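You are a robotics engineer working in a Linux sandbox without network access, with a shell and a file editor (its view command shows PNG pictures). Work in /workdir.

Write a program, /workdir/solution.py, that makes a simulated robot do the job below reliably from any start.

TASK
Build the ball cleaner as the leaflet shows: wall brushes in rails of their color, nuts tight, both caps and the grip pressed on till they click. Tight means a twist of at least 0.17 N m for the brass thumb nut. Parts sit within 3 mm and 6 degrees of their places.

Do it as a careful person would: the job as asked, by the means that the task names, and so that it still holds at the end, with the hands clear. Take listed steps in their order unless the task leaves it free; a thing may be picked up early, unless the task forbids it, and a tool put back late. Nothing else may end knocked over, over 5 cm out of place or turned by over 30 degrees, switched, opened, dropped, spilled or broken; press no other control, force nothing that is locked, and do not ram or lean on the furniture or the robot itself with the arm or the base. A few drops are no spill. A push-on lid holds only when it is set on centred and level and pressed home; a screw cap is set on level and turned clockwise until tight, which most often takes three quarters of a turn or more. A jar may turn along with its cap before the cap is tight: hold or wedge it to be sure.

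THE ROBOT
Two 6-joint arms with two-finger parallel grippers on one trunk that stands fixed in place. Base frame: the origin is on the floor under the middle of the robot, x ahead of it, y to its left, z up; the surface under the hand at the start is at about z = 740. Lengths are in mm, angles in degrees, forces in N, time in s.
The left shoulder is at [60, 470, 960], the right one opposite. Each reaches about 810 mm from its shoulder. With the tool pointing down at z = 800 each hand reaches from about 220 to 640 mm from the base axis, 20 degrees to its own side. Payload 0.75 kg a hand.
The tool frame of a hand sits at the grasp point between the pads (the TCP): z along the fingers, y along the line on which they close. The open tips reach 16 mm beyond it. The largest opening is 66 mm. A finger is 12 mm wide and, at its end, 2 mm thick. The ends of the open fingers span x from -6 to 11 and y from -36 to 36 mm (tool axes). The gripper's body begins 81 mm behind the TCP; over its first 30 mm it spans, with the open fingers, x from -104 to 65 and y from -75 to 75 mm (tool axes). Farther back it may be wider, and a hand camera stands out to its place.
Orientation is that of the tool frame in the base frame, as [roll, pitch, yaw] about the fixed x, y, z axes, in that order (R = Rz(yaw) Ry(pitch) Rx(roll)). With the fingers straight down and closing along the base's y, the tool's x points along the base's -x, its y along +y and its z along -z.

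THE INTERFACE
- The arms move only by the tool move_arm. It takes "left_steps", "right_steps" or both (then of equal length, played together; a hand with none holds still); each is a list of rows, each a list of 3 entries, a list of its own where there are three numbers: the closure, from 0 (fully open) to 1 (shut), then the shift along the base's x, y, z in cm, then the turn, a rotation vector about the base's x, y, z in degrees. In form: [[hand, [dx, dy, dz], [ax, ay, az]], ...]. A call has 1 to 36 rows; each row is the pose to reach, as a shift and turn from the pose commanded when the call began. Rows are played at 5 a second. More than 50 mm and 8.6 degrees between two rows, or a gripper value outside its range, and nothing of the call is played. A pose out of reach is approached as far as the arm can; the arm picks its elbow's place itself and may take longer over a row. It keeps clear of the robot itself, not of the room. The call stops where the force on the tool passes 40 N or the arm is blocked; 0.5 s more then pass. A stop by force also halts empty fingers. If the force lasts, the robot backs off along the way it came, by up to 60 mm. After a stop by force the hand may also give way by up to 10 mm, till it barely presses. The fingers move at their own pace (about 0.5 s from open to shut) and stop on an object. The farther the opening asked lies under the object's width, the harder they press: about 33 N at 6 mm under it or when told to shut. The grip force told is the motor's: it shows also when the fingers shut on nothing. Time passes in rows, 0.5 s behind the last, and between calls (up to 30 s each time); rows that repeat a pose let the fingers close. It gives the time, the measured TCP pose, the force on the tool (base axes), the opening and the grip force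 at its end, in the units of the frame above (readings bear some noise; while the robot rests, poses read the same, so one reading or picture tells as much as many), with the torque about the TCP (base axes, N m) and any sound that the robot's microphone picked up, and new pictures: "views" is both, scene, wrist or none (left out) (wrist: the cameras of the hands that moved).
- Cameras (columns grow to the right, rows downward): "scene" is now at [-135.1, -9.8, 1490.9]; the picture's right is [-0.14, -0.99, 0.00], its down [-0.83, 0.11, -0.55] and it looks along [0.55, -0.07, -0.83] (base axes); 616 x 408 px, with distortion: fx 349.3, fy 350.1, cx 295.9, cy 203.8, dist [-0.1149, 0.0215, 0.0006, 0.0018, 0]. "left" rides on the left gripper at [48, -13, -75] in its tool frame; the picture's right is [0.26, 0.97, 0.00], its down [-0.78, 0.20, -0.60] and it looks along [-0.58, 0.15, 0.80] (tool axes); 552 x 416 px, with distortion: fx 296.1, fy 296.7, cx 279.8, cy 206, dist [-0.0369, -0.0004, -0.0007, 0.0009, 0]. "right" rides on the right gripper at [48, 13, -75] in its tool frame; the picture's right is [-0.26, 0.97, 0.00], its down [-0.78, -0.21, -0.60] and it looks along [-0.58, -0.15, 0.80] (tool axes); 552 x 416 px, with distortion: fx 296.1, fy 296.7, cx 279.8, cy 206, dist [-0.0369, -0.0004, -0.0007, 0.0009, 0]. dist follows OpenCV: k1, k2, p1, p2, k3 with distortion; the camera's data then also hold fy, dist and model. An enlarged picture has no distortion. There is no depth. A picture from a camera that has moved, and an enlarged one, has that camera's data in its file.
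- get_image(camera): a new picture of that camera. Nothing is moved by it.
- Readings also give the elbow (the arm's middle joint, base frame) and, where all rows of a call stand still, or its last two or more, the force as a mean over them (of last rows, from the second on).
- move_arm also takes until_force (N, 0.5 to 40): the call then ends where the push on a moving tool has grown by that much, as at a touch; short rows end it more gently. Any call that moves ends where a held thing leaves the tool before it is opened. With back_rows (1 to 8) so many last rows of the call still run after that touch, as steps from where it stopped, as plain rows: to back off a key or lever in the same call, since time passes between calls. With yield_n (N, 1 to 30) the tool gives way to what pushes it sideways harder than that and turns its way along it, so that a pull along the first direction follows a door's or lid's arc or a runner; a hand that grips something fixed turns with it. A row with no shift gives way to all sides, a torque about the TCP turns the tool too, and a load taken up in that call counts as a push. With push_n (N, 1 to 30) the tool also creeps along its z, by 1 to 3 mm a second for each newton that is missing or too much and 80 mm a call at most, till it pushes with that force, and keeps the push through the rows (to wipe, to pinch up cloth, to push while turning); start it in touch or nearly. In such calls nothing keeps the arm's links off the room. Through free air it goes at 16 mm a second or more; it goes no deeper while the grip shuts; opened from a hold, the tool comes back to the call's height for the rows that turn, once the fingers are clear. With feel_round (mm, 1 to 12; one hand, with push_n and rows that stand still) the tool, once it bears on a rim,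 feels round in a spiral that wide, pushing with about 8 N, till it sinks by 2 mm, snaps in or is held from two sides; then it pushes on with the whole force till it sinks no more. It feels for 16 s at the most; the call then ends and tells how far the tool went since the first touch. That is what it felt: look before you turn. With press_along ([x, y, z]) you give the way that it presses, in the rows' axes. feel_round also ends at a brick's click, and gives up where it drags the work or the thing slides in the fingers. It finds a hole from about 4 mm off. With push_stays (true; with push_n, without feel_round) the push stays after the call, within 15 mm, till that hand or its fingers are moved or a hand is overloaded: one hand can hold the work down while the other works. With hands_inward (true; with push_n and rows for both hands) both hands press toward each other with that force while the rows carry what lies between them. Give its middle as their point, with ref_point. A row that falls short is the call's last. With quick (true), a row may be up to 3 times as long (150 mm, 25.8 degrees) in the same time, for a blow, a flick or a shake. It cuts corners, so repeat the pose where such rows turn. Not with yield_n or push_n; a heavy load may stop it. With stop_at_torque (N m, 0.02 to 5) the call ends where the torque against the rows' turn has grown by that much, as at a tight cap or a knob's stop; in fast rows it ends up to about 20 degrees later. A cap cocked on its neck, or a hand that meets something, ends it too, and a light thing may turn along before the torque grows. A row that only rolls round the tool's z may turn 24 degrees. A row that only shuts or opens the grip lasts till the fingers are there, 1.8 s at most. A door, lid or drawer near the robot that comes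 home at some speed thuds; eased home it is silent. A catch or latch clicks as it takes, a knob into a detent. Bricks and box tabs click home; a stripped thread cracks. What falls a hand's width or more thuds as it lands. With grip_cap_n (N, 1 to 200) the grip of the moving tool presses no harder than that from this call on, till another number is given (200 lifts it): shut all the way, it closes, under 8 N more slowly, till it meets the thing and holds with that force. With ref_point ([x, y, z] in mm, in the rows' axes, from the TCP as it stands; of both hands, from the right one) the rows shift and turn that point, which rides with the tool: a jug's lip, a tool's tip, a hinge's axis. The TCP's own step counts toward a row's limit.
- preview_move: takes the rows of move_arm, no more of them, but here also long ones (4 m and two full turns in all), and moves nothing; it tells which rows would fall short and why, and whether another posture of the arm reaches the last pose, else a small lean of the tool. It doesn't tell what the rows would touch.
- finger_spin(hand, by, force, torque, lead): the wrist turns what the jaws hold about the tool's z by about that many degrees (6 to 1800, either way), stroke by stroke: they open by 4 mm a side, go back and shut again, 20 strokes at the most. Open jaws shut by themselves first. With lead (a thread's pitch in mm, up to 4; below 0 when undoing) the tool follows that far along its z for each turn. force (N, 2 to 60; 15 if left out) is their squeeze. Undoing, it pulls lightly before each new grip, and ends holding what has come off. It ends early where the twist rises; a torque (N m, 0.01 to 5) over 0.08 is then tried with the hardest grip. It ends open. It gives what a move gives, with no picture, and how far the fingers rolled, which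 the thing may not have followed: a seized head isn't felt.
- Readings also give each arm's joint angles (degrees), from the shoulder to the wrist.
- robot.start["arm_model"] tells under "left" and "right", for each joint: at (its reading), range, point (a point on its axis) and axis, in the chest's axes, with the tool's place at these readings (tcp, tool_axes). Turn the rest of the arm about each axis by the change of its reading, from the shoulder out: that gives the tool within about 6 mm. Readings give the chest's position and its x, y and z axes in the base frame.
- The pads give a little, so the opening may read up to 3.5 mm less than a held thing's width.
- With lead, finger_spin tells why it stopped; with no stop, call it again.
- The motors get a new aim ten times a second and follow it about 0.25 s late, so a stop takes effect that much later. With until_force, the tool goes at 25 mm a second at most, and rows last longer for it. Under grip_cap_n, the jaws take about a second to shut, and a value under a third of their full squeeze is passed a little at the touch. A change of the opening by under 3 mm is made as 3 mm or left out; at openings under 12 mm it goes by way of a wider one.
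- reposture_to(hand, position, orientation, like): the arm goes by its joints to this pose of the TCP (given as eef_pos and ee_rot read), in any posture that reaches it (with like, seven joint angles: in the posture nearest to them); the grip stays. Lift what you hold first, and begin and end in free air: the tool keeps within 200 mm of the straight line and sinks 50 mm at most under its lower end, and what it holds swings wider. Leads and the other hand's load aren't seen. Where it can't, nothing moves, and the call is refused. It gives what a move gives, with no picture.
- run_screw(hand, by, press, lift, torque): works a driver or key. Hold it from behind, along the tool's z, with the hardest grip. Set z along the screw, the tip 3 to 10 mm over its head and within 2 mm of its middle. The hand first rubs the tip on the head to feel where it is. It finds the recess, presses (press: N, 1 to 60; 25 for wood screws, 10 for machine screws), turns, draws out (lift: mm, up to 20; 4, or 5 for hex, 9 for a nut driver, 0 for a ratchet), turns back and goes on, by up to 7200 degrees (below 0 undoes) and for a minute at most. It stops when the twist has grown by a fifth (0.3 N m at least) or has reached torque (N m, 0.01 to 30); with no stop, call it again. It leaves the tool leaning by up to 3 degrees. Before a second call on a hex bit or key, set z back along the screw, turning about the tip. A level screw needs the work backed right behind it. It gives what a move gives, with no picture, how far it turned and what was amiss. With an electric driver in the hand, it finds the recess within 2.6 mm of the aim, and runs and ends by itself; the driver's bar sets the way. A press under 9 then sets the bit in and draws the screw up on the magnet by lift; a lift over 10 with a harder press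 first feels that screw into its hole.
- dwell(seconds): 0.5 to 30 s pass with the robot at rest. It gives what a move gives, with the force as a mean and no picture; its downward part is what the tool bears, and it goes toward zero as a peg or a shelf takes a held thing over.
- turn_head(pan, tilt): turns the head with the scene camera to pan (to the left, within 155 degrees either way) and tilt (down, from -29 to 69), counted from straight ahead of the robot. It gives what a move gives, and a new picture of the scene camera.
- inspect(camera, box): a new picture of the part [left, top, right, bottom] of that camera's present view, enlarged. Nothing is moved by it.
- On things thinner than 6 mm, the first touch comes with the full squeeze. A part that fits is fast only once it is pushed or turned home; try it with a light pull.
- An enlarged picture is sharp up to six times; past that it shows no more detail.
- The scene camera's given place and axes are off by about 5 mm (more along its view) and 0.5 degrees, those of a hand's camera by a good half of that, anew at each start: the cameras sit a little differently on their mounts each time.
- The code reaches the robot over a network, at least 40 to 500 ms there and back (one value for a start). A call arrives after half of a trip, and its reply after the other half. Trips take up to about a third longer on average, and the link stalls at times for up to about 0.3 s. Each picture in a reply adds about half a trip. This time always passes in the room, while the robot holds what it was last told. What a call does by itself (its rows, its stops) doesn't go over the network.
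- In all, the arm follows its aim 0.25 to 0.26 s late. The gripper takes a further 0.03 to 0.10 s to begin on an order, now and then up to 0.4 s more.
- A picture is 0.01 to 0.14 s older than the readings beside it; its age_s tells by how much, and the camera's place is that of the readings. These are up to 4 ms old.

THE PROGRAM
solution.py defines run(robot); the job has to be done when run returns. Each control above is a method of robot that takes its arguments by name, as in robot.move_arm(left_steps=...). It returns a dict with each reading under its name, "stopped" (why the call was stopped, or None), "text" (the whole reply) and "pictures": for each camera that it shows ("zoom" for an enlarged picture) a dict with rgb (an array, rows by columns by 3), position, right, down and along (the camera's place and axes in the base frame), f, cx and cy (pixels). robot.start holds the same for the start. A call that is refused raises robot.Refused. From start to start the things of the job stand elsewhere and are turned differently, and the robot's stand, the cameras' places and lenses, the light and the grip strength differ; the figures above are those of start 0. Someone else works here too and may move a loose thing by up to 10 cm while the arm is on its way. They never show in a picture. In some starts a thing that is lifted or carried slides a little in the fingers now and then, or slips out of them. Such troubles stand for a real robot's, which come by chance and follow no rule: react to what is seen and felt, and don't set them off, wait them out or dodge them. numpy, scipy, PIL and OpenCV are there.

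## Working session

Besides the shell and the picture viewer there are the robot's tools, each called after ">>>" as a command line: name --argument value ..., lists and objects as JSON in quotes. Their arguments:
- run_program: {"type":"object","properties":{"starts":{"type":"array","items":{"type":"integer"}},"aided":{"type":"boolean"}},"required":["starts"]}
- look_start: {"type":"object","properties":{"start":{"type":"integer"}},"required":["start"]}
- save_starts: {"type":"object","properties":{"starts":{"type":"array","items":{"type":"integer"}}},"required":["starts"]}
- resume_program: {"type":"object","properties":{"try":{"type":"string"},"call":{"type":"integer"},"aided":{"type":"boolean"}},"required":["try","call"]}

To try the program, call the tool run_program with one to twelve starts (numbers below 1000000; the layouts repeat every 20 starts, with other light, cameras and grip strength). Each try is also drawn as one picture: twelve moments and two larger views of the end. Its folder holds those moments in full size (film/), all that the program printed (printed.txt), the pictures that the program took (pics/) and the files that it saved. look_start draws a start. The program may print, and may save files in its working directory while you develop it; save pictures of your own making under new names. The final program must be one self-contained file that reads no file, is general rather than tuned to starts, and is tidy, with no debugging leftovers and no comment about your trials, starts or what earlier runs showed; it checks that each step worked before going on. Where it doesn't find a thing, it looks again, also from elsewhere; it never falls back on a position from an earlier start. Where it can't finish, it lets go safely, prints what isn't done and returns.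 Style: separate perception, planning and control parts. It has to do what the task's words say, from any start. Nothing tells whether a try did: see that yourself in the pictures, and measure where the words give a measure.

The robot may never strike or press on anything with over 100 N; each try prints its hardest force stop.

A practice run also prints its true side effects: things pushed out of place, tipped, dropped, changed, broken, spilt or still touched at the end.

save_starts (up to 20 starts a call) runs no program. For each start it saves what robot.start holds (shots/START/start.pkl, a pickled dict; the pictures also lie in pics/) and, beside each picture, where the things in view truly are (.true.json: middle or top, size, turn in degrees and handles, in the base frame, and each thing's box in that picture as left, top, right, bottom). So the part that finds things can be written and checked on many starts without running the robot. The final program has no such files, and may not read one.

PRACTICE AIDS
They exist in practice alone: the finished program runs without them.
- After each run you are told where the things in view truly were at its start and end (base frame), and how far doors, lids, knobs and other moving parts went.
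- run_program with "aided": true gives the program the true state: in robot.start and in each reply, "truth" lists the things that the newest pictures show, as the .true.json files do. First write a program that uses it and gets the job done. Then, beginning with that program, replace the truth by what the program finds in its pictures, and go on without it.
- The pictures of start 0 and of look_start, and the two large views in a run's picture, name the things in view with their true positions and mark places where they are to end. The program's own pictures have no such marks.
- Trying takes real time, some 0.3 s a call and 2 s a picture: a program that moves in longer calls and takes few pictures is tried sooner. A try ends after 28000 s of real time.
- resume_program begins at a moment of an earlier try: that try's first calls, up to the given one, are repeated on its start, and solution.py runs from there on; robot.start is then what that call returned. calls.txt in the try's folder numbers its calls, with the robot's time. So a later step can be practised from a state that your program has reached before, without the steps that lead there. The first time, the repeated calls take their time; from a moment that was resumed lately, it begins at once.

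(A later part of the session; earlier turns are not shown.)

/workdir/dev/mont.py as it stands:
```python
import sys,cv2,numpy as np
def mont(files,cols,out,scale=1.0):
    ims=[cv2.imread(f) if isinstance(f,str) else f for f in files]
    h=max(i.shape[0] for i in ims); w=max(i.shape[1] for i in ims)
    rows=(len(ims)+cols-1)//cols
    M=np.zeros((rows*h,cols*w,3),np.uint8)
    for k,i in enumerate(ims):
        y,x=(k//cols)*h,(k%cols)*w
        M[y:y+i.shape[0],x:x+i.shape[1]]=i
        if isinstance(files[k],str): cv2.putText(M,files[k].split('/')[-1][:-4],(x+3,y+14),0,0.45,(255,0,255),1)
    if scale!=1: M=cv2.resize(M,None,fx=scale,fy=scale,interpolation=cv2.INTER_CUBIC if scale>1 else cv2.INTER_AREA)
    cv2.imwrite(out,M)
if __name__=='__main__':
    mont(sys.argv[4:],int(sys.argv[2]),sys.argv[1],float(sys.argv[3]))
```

View /tmp/a.png

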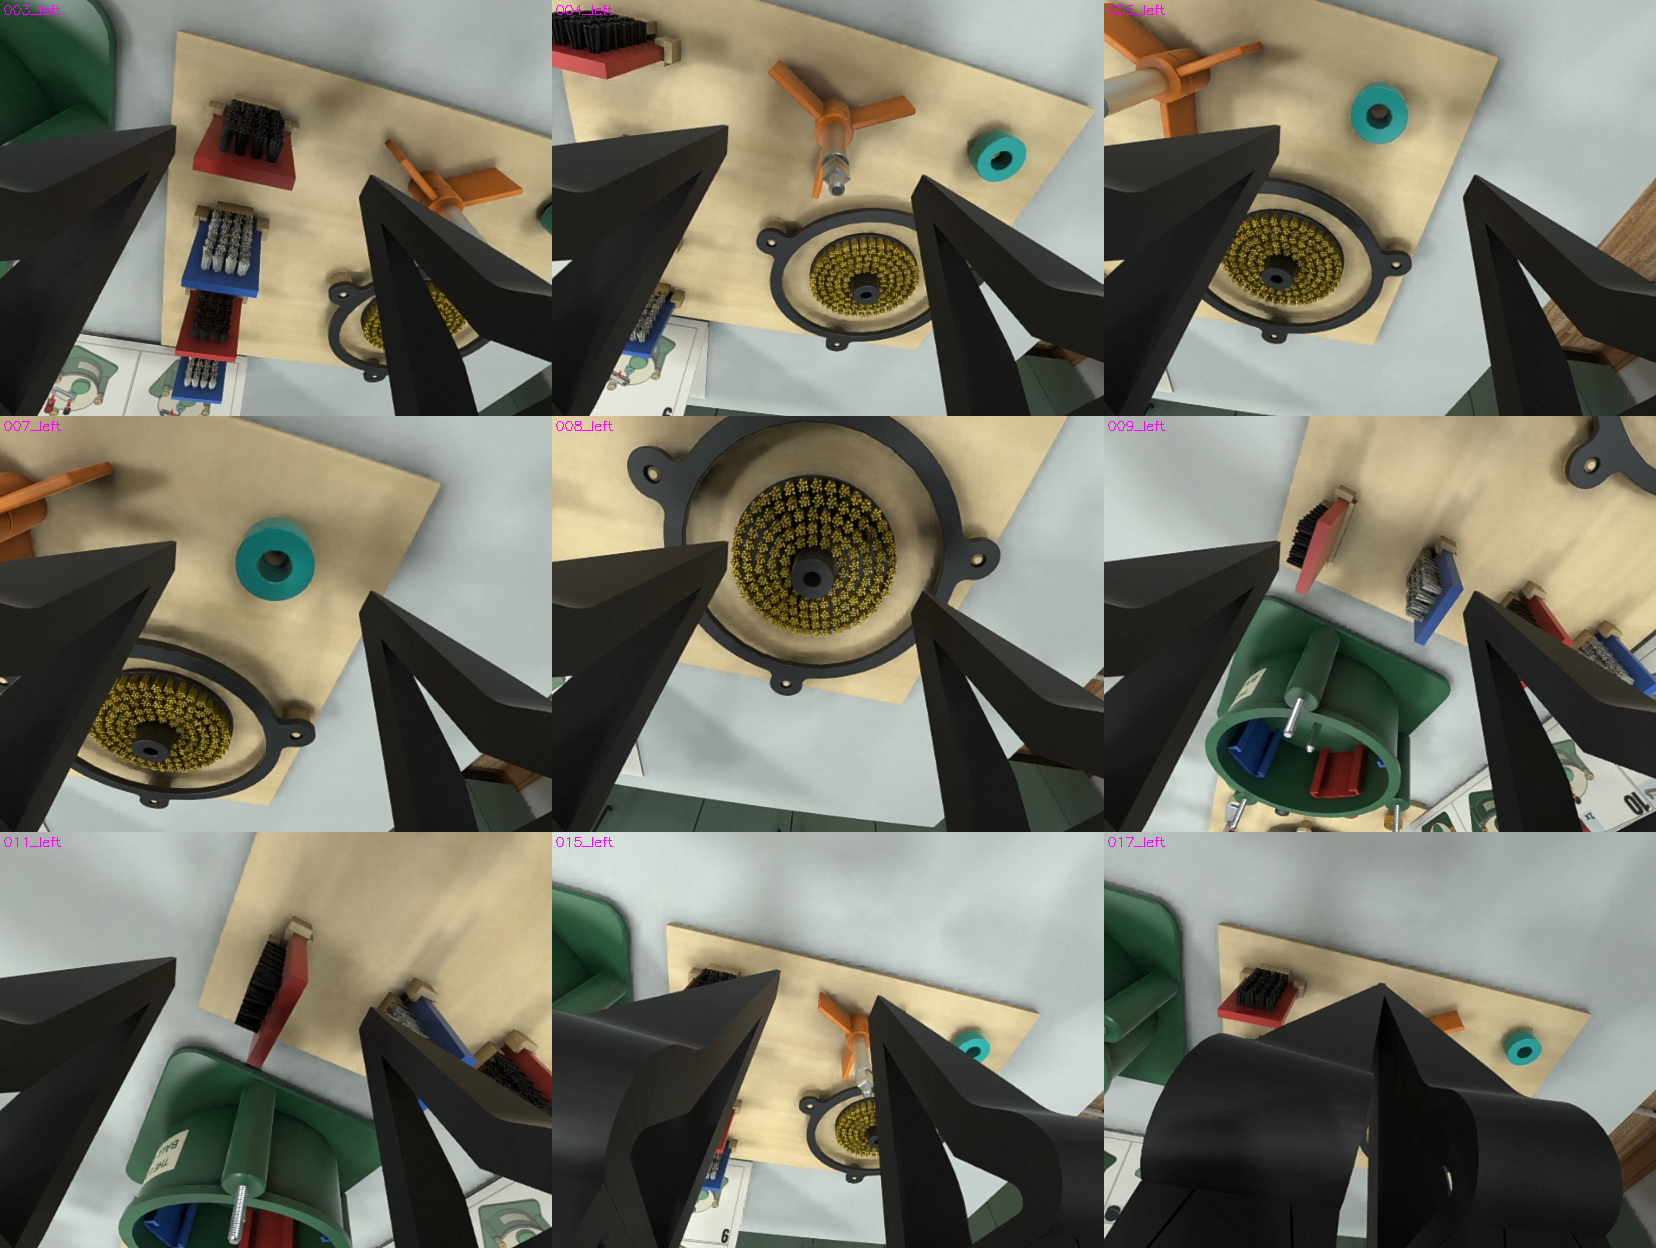

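View /tmp/b.png

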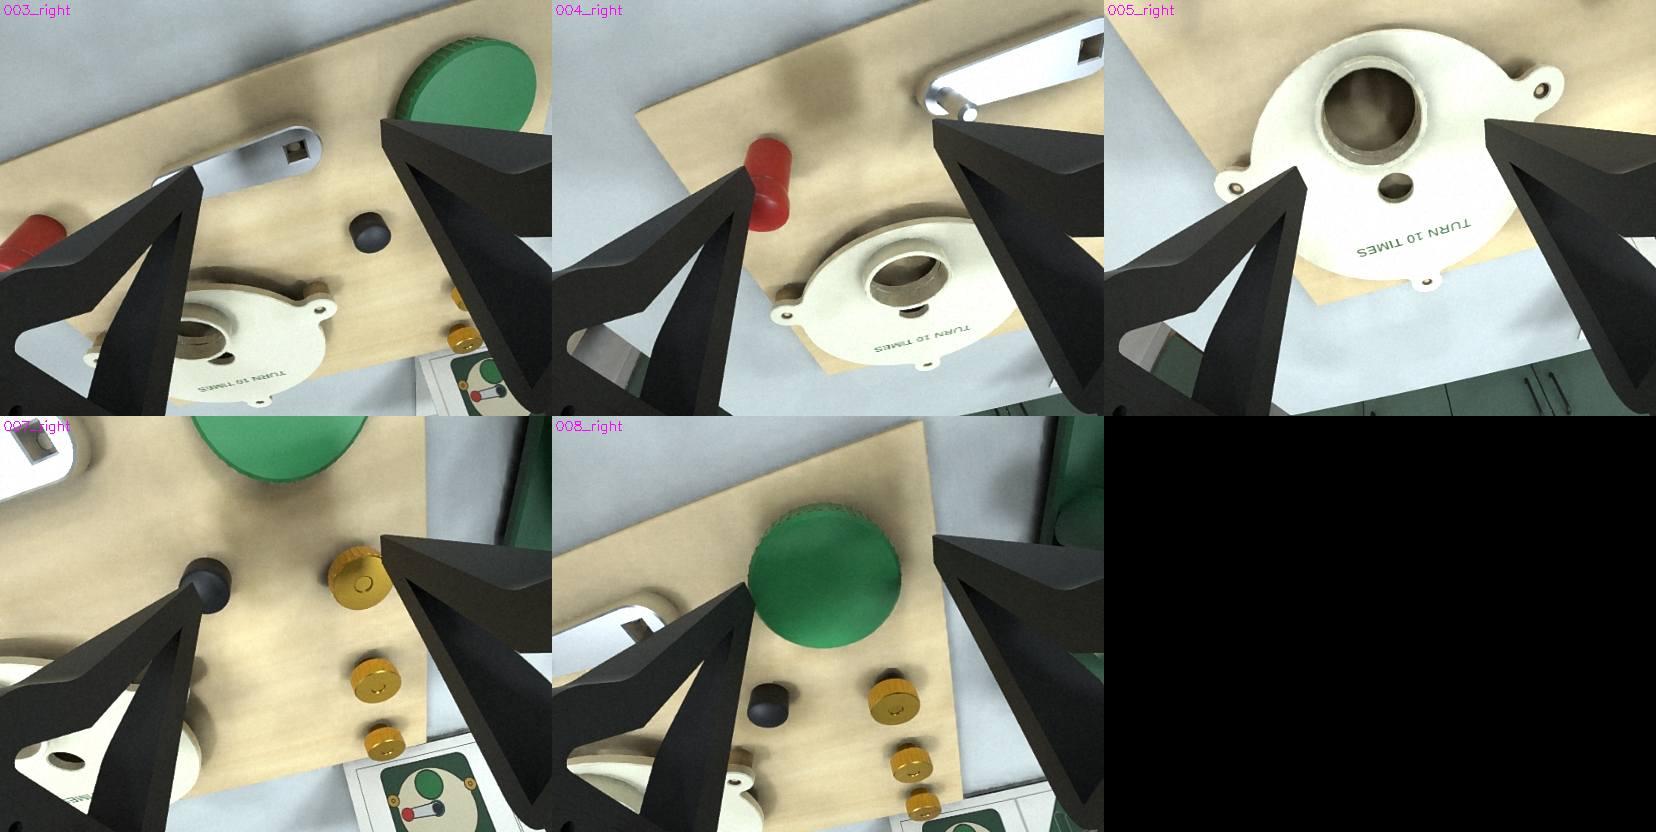

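View /tmp/c.png

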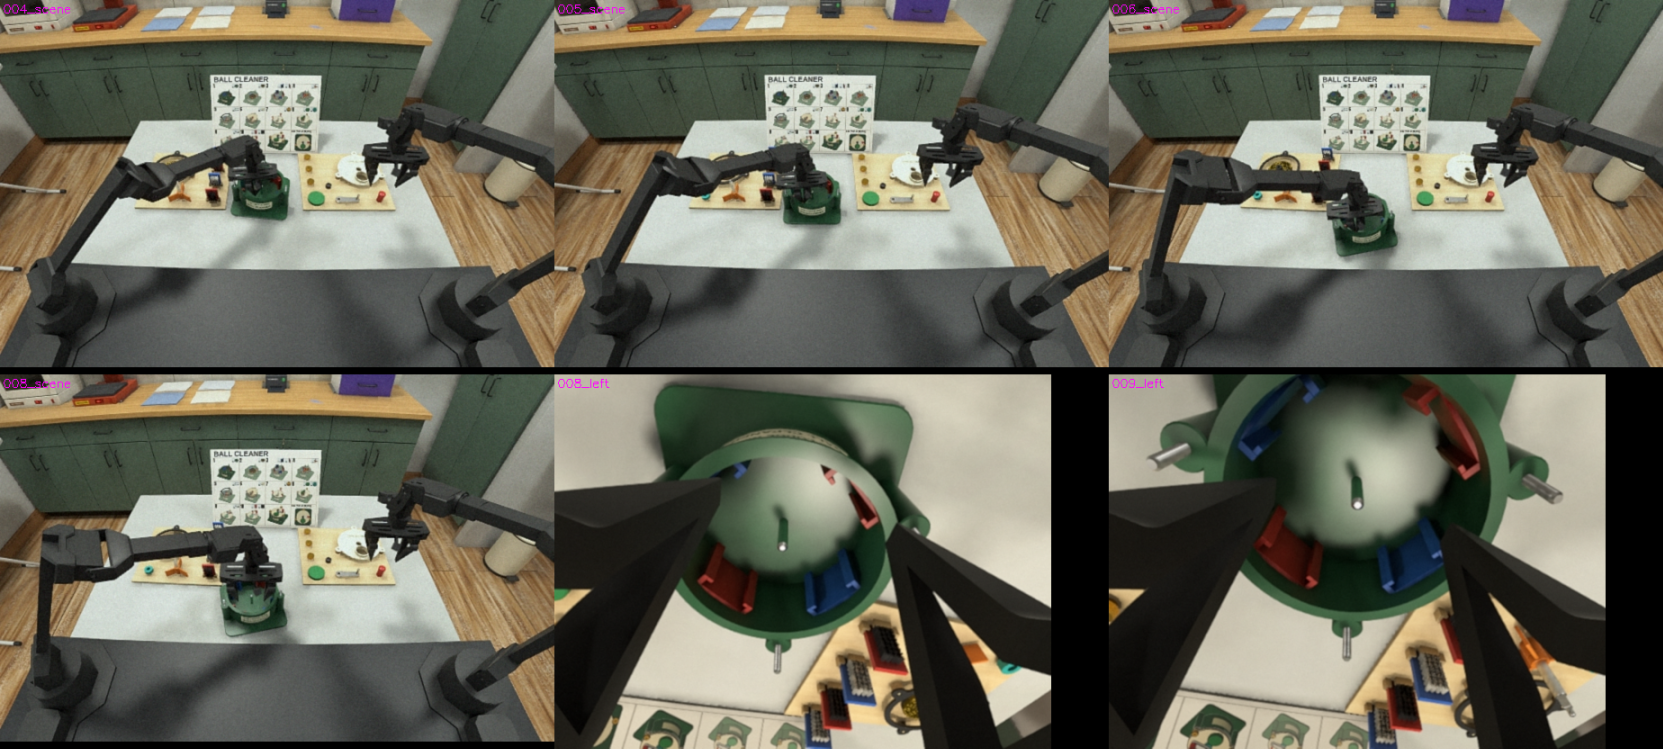

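```bash
cd /workdir; python3 dev/mont.py /tmp/a.png 5 0.55 $(for i in $(seq 0 19); do echo shots/$i/pics/000_$( [ $((i%2)) = 0 ] && echo left || echo right ).png; done); python3 dev/mont.py /tmp/b.png 4 0.6 $(for i in 2 3 5 7 9 12 16 18; do echo shots/$i/pics/000_scene.png; done); python3 - <<'EOF'
import json
for s in range(0,20,3):
    for c in('scene','left'):
        j=json.load(open(f'/workdir/shots/{s}/pics/000_{c}.json')); print(s,c,j['f'],j['fy'],j['cx'],j['cy'],j['dist'])
EOF
```

```text
0 scene 349.3 350.1 295.9 203.8 [-0.1149, 0.0215, 0.0006, 0.0018, 0]
0 left 296.1 296.7 279.8 206.0 [-0.0369, -0.0004, -0.0007, 0.0009, 0]
3 scene 329.2 329.9 295.9 203.8 [-0.1149, 0.0215, 0.0006, 0.0018, 0]
3 left 296.1 296.7 279.8 206.0 [-0.0369, -0.0004, -0.0007, 0.0009, 0]
6 scene 369.6 370.4 295.9 203.8 [-0.1149, 0.0215, 0.0006, 0.0018, 0]
6 left 296.1 296.7 279.8 206.0 [-0.0369, -0.0004, -0.0007, 0.0009, 0]
9 scene 316.7 317.3 295.9 203.8 [-0.1149, 0.0215, 0.0006, 0.0018, 0]
9 left 296.1 296.7 279.8 206.0 [-0.0369, -0.0004, -0.0007, 0.0009, 0]
12 scene 310.3 310.9 295.9 203.8 [-0.1149, 0.0215, 0.0006, 0.0018, 0]
12 left 296.1 296.7 279.8 206.0 [-0.0369, -0.0004, -0.0007, 0.0009, 0]
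15 scene 335.4 336.2 295.9 203.8 [-0.1149, 0.0215, 0.0006, 0.0018, 0]
15 left 296.1 296.7 279.8 206.0 [-0.0369, -0.0004, -0.0007, 0.0009, 0]
18 scene 366.2 367.0 295.9 203.8 [-0.1149, 0.0215, 0.0006, 0.0018, 0]
18 left 296.1 296.7 279.8 206.0 [-0.0369, -0.0004, -0.0007, 0.0009, 0]
```

View /tmp/a.png

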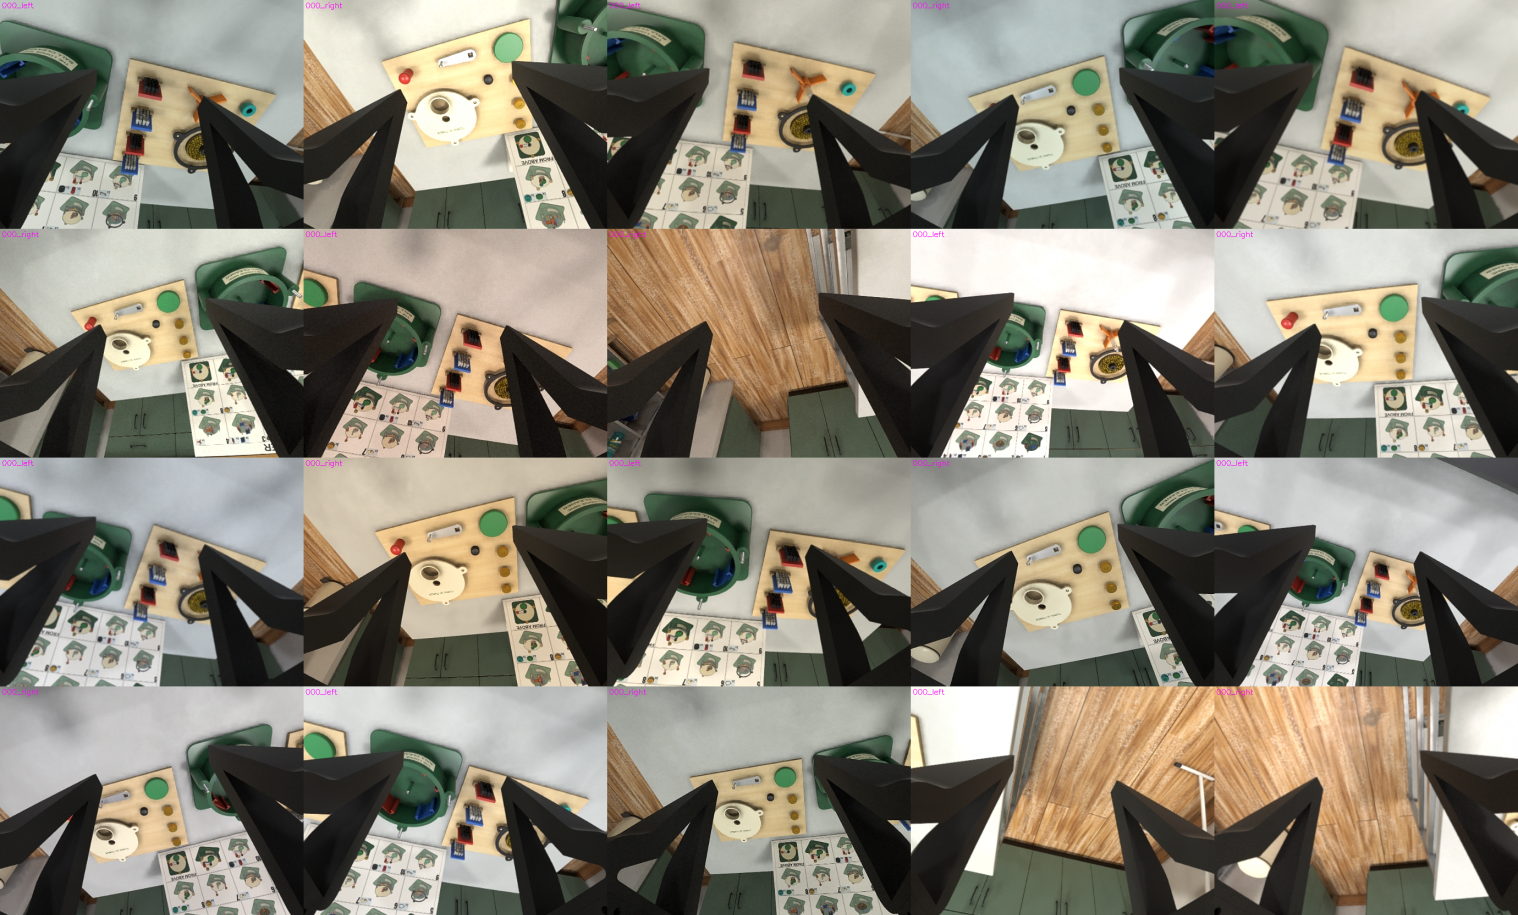

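View /tmp/b.png

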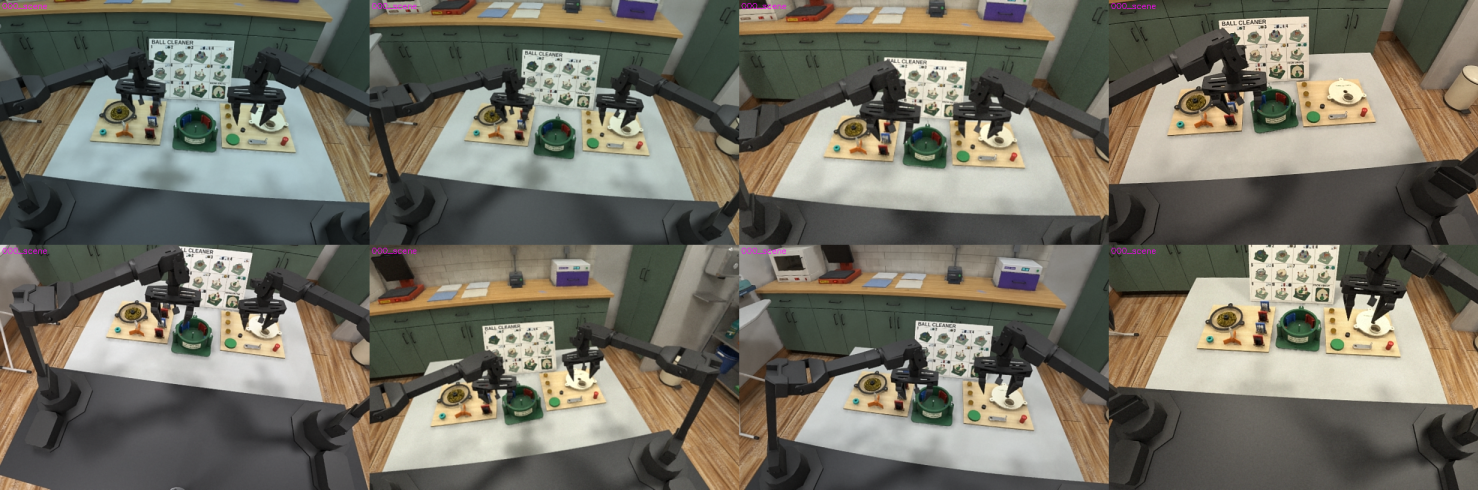

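```bash
cd /workdir; cat > dev/crop.py <<'EOF'
import cv2,sys,numpy as np
def crop(f,box,s,gamma=1.0,step=20):
    im=cv2.imread(f) if isinstance(f,str) else f
    x0,y0,x1,y1=box
    c=cv2.resize(im[y0:y1,x0:x1],None,fx=s,fy=s,interpolation=cv2.INTER_CUBIC)
    c=(255*(c/255.)**gamma).astype(np.uint8)
    for x in range((x0+step-1)//step*step,x1,step):
        X=int((x-x0+.5)*s); cv2.line(c,(X,0),(X,6),(255,0,255),1); cv2.putText(c,str(x),(X-10,17),0,0.35,(255,0,255),1)
    for y in range((y0+step-1)//step*step,y1,step):
        Y=int((y-y0+.5)*s); cv2.line(c,(0,Y),(6,Y),(255,0,255),1); cv2.putText(c,str(y),(8,Y+4),0,0.35,(255,0,255),1)
    return c
if __name__=='__main__':
    a=sys.argv
    cv2.imwrite(a[1],crop(a[2],[int(v) for v in a[3:7]],float(a[7]),float(a[8]) if len(a)>8 else 1))
EOF
python3 dev/crop.py /tmp/a.png runs/003_start0/pics/012_zoom.png 120 30 490 400 3 0.7;  python3 dev/crop.py /tmp/b.png runs/003_start0/pics/013_zoom.png 80 10 580 340 3 0.8; python3 dev/crop.py /tmp/c.png runs/003_start0/pics/014_zoom.png 30 15 530 350 3 1
```

```text
(no output)
```

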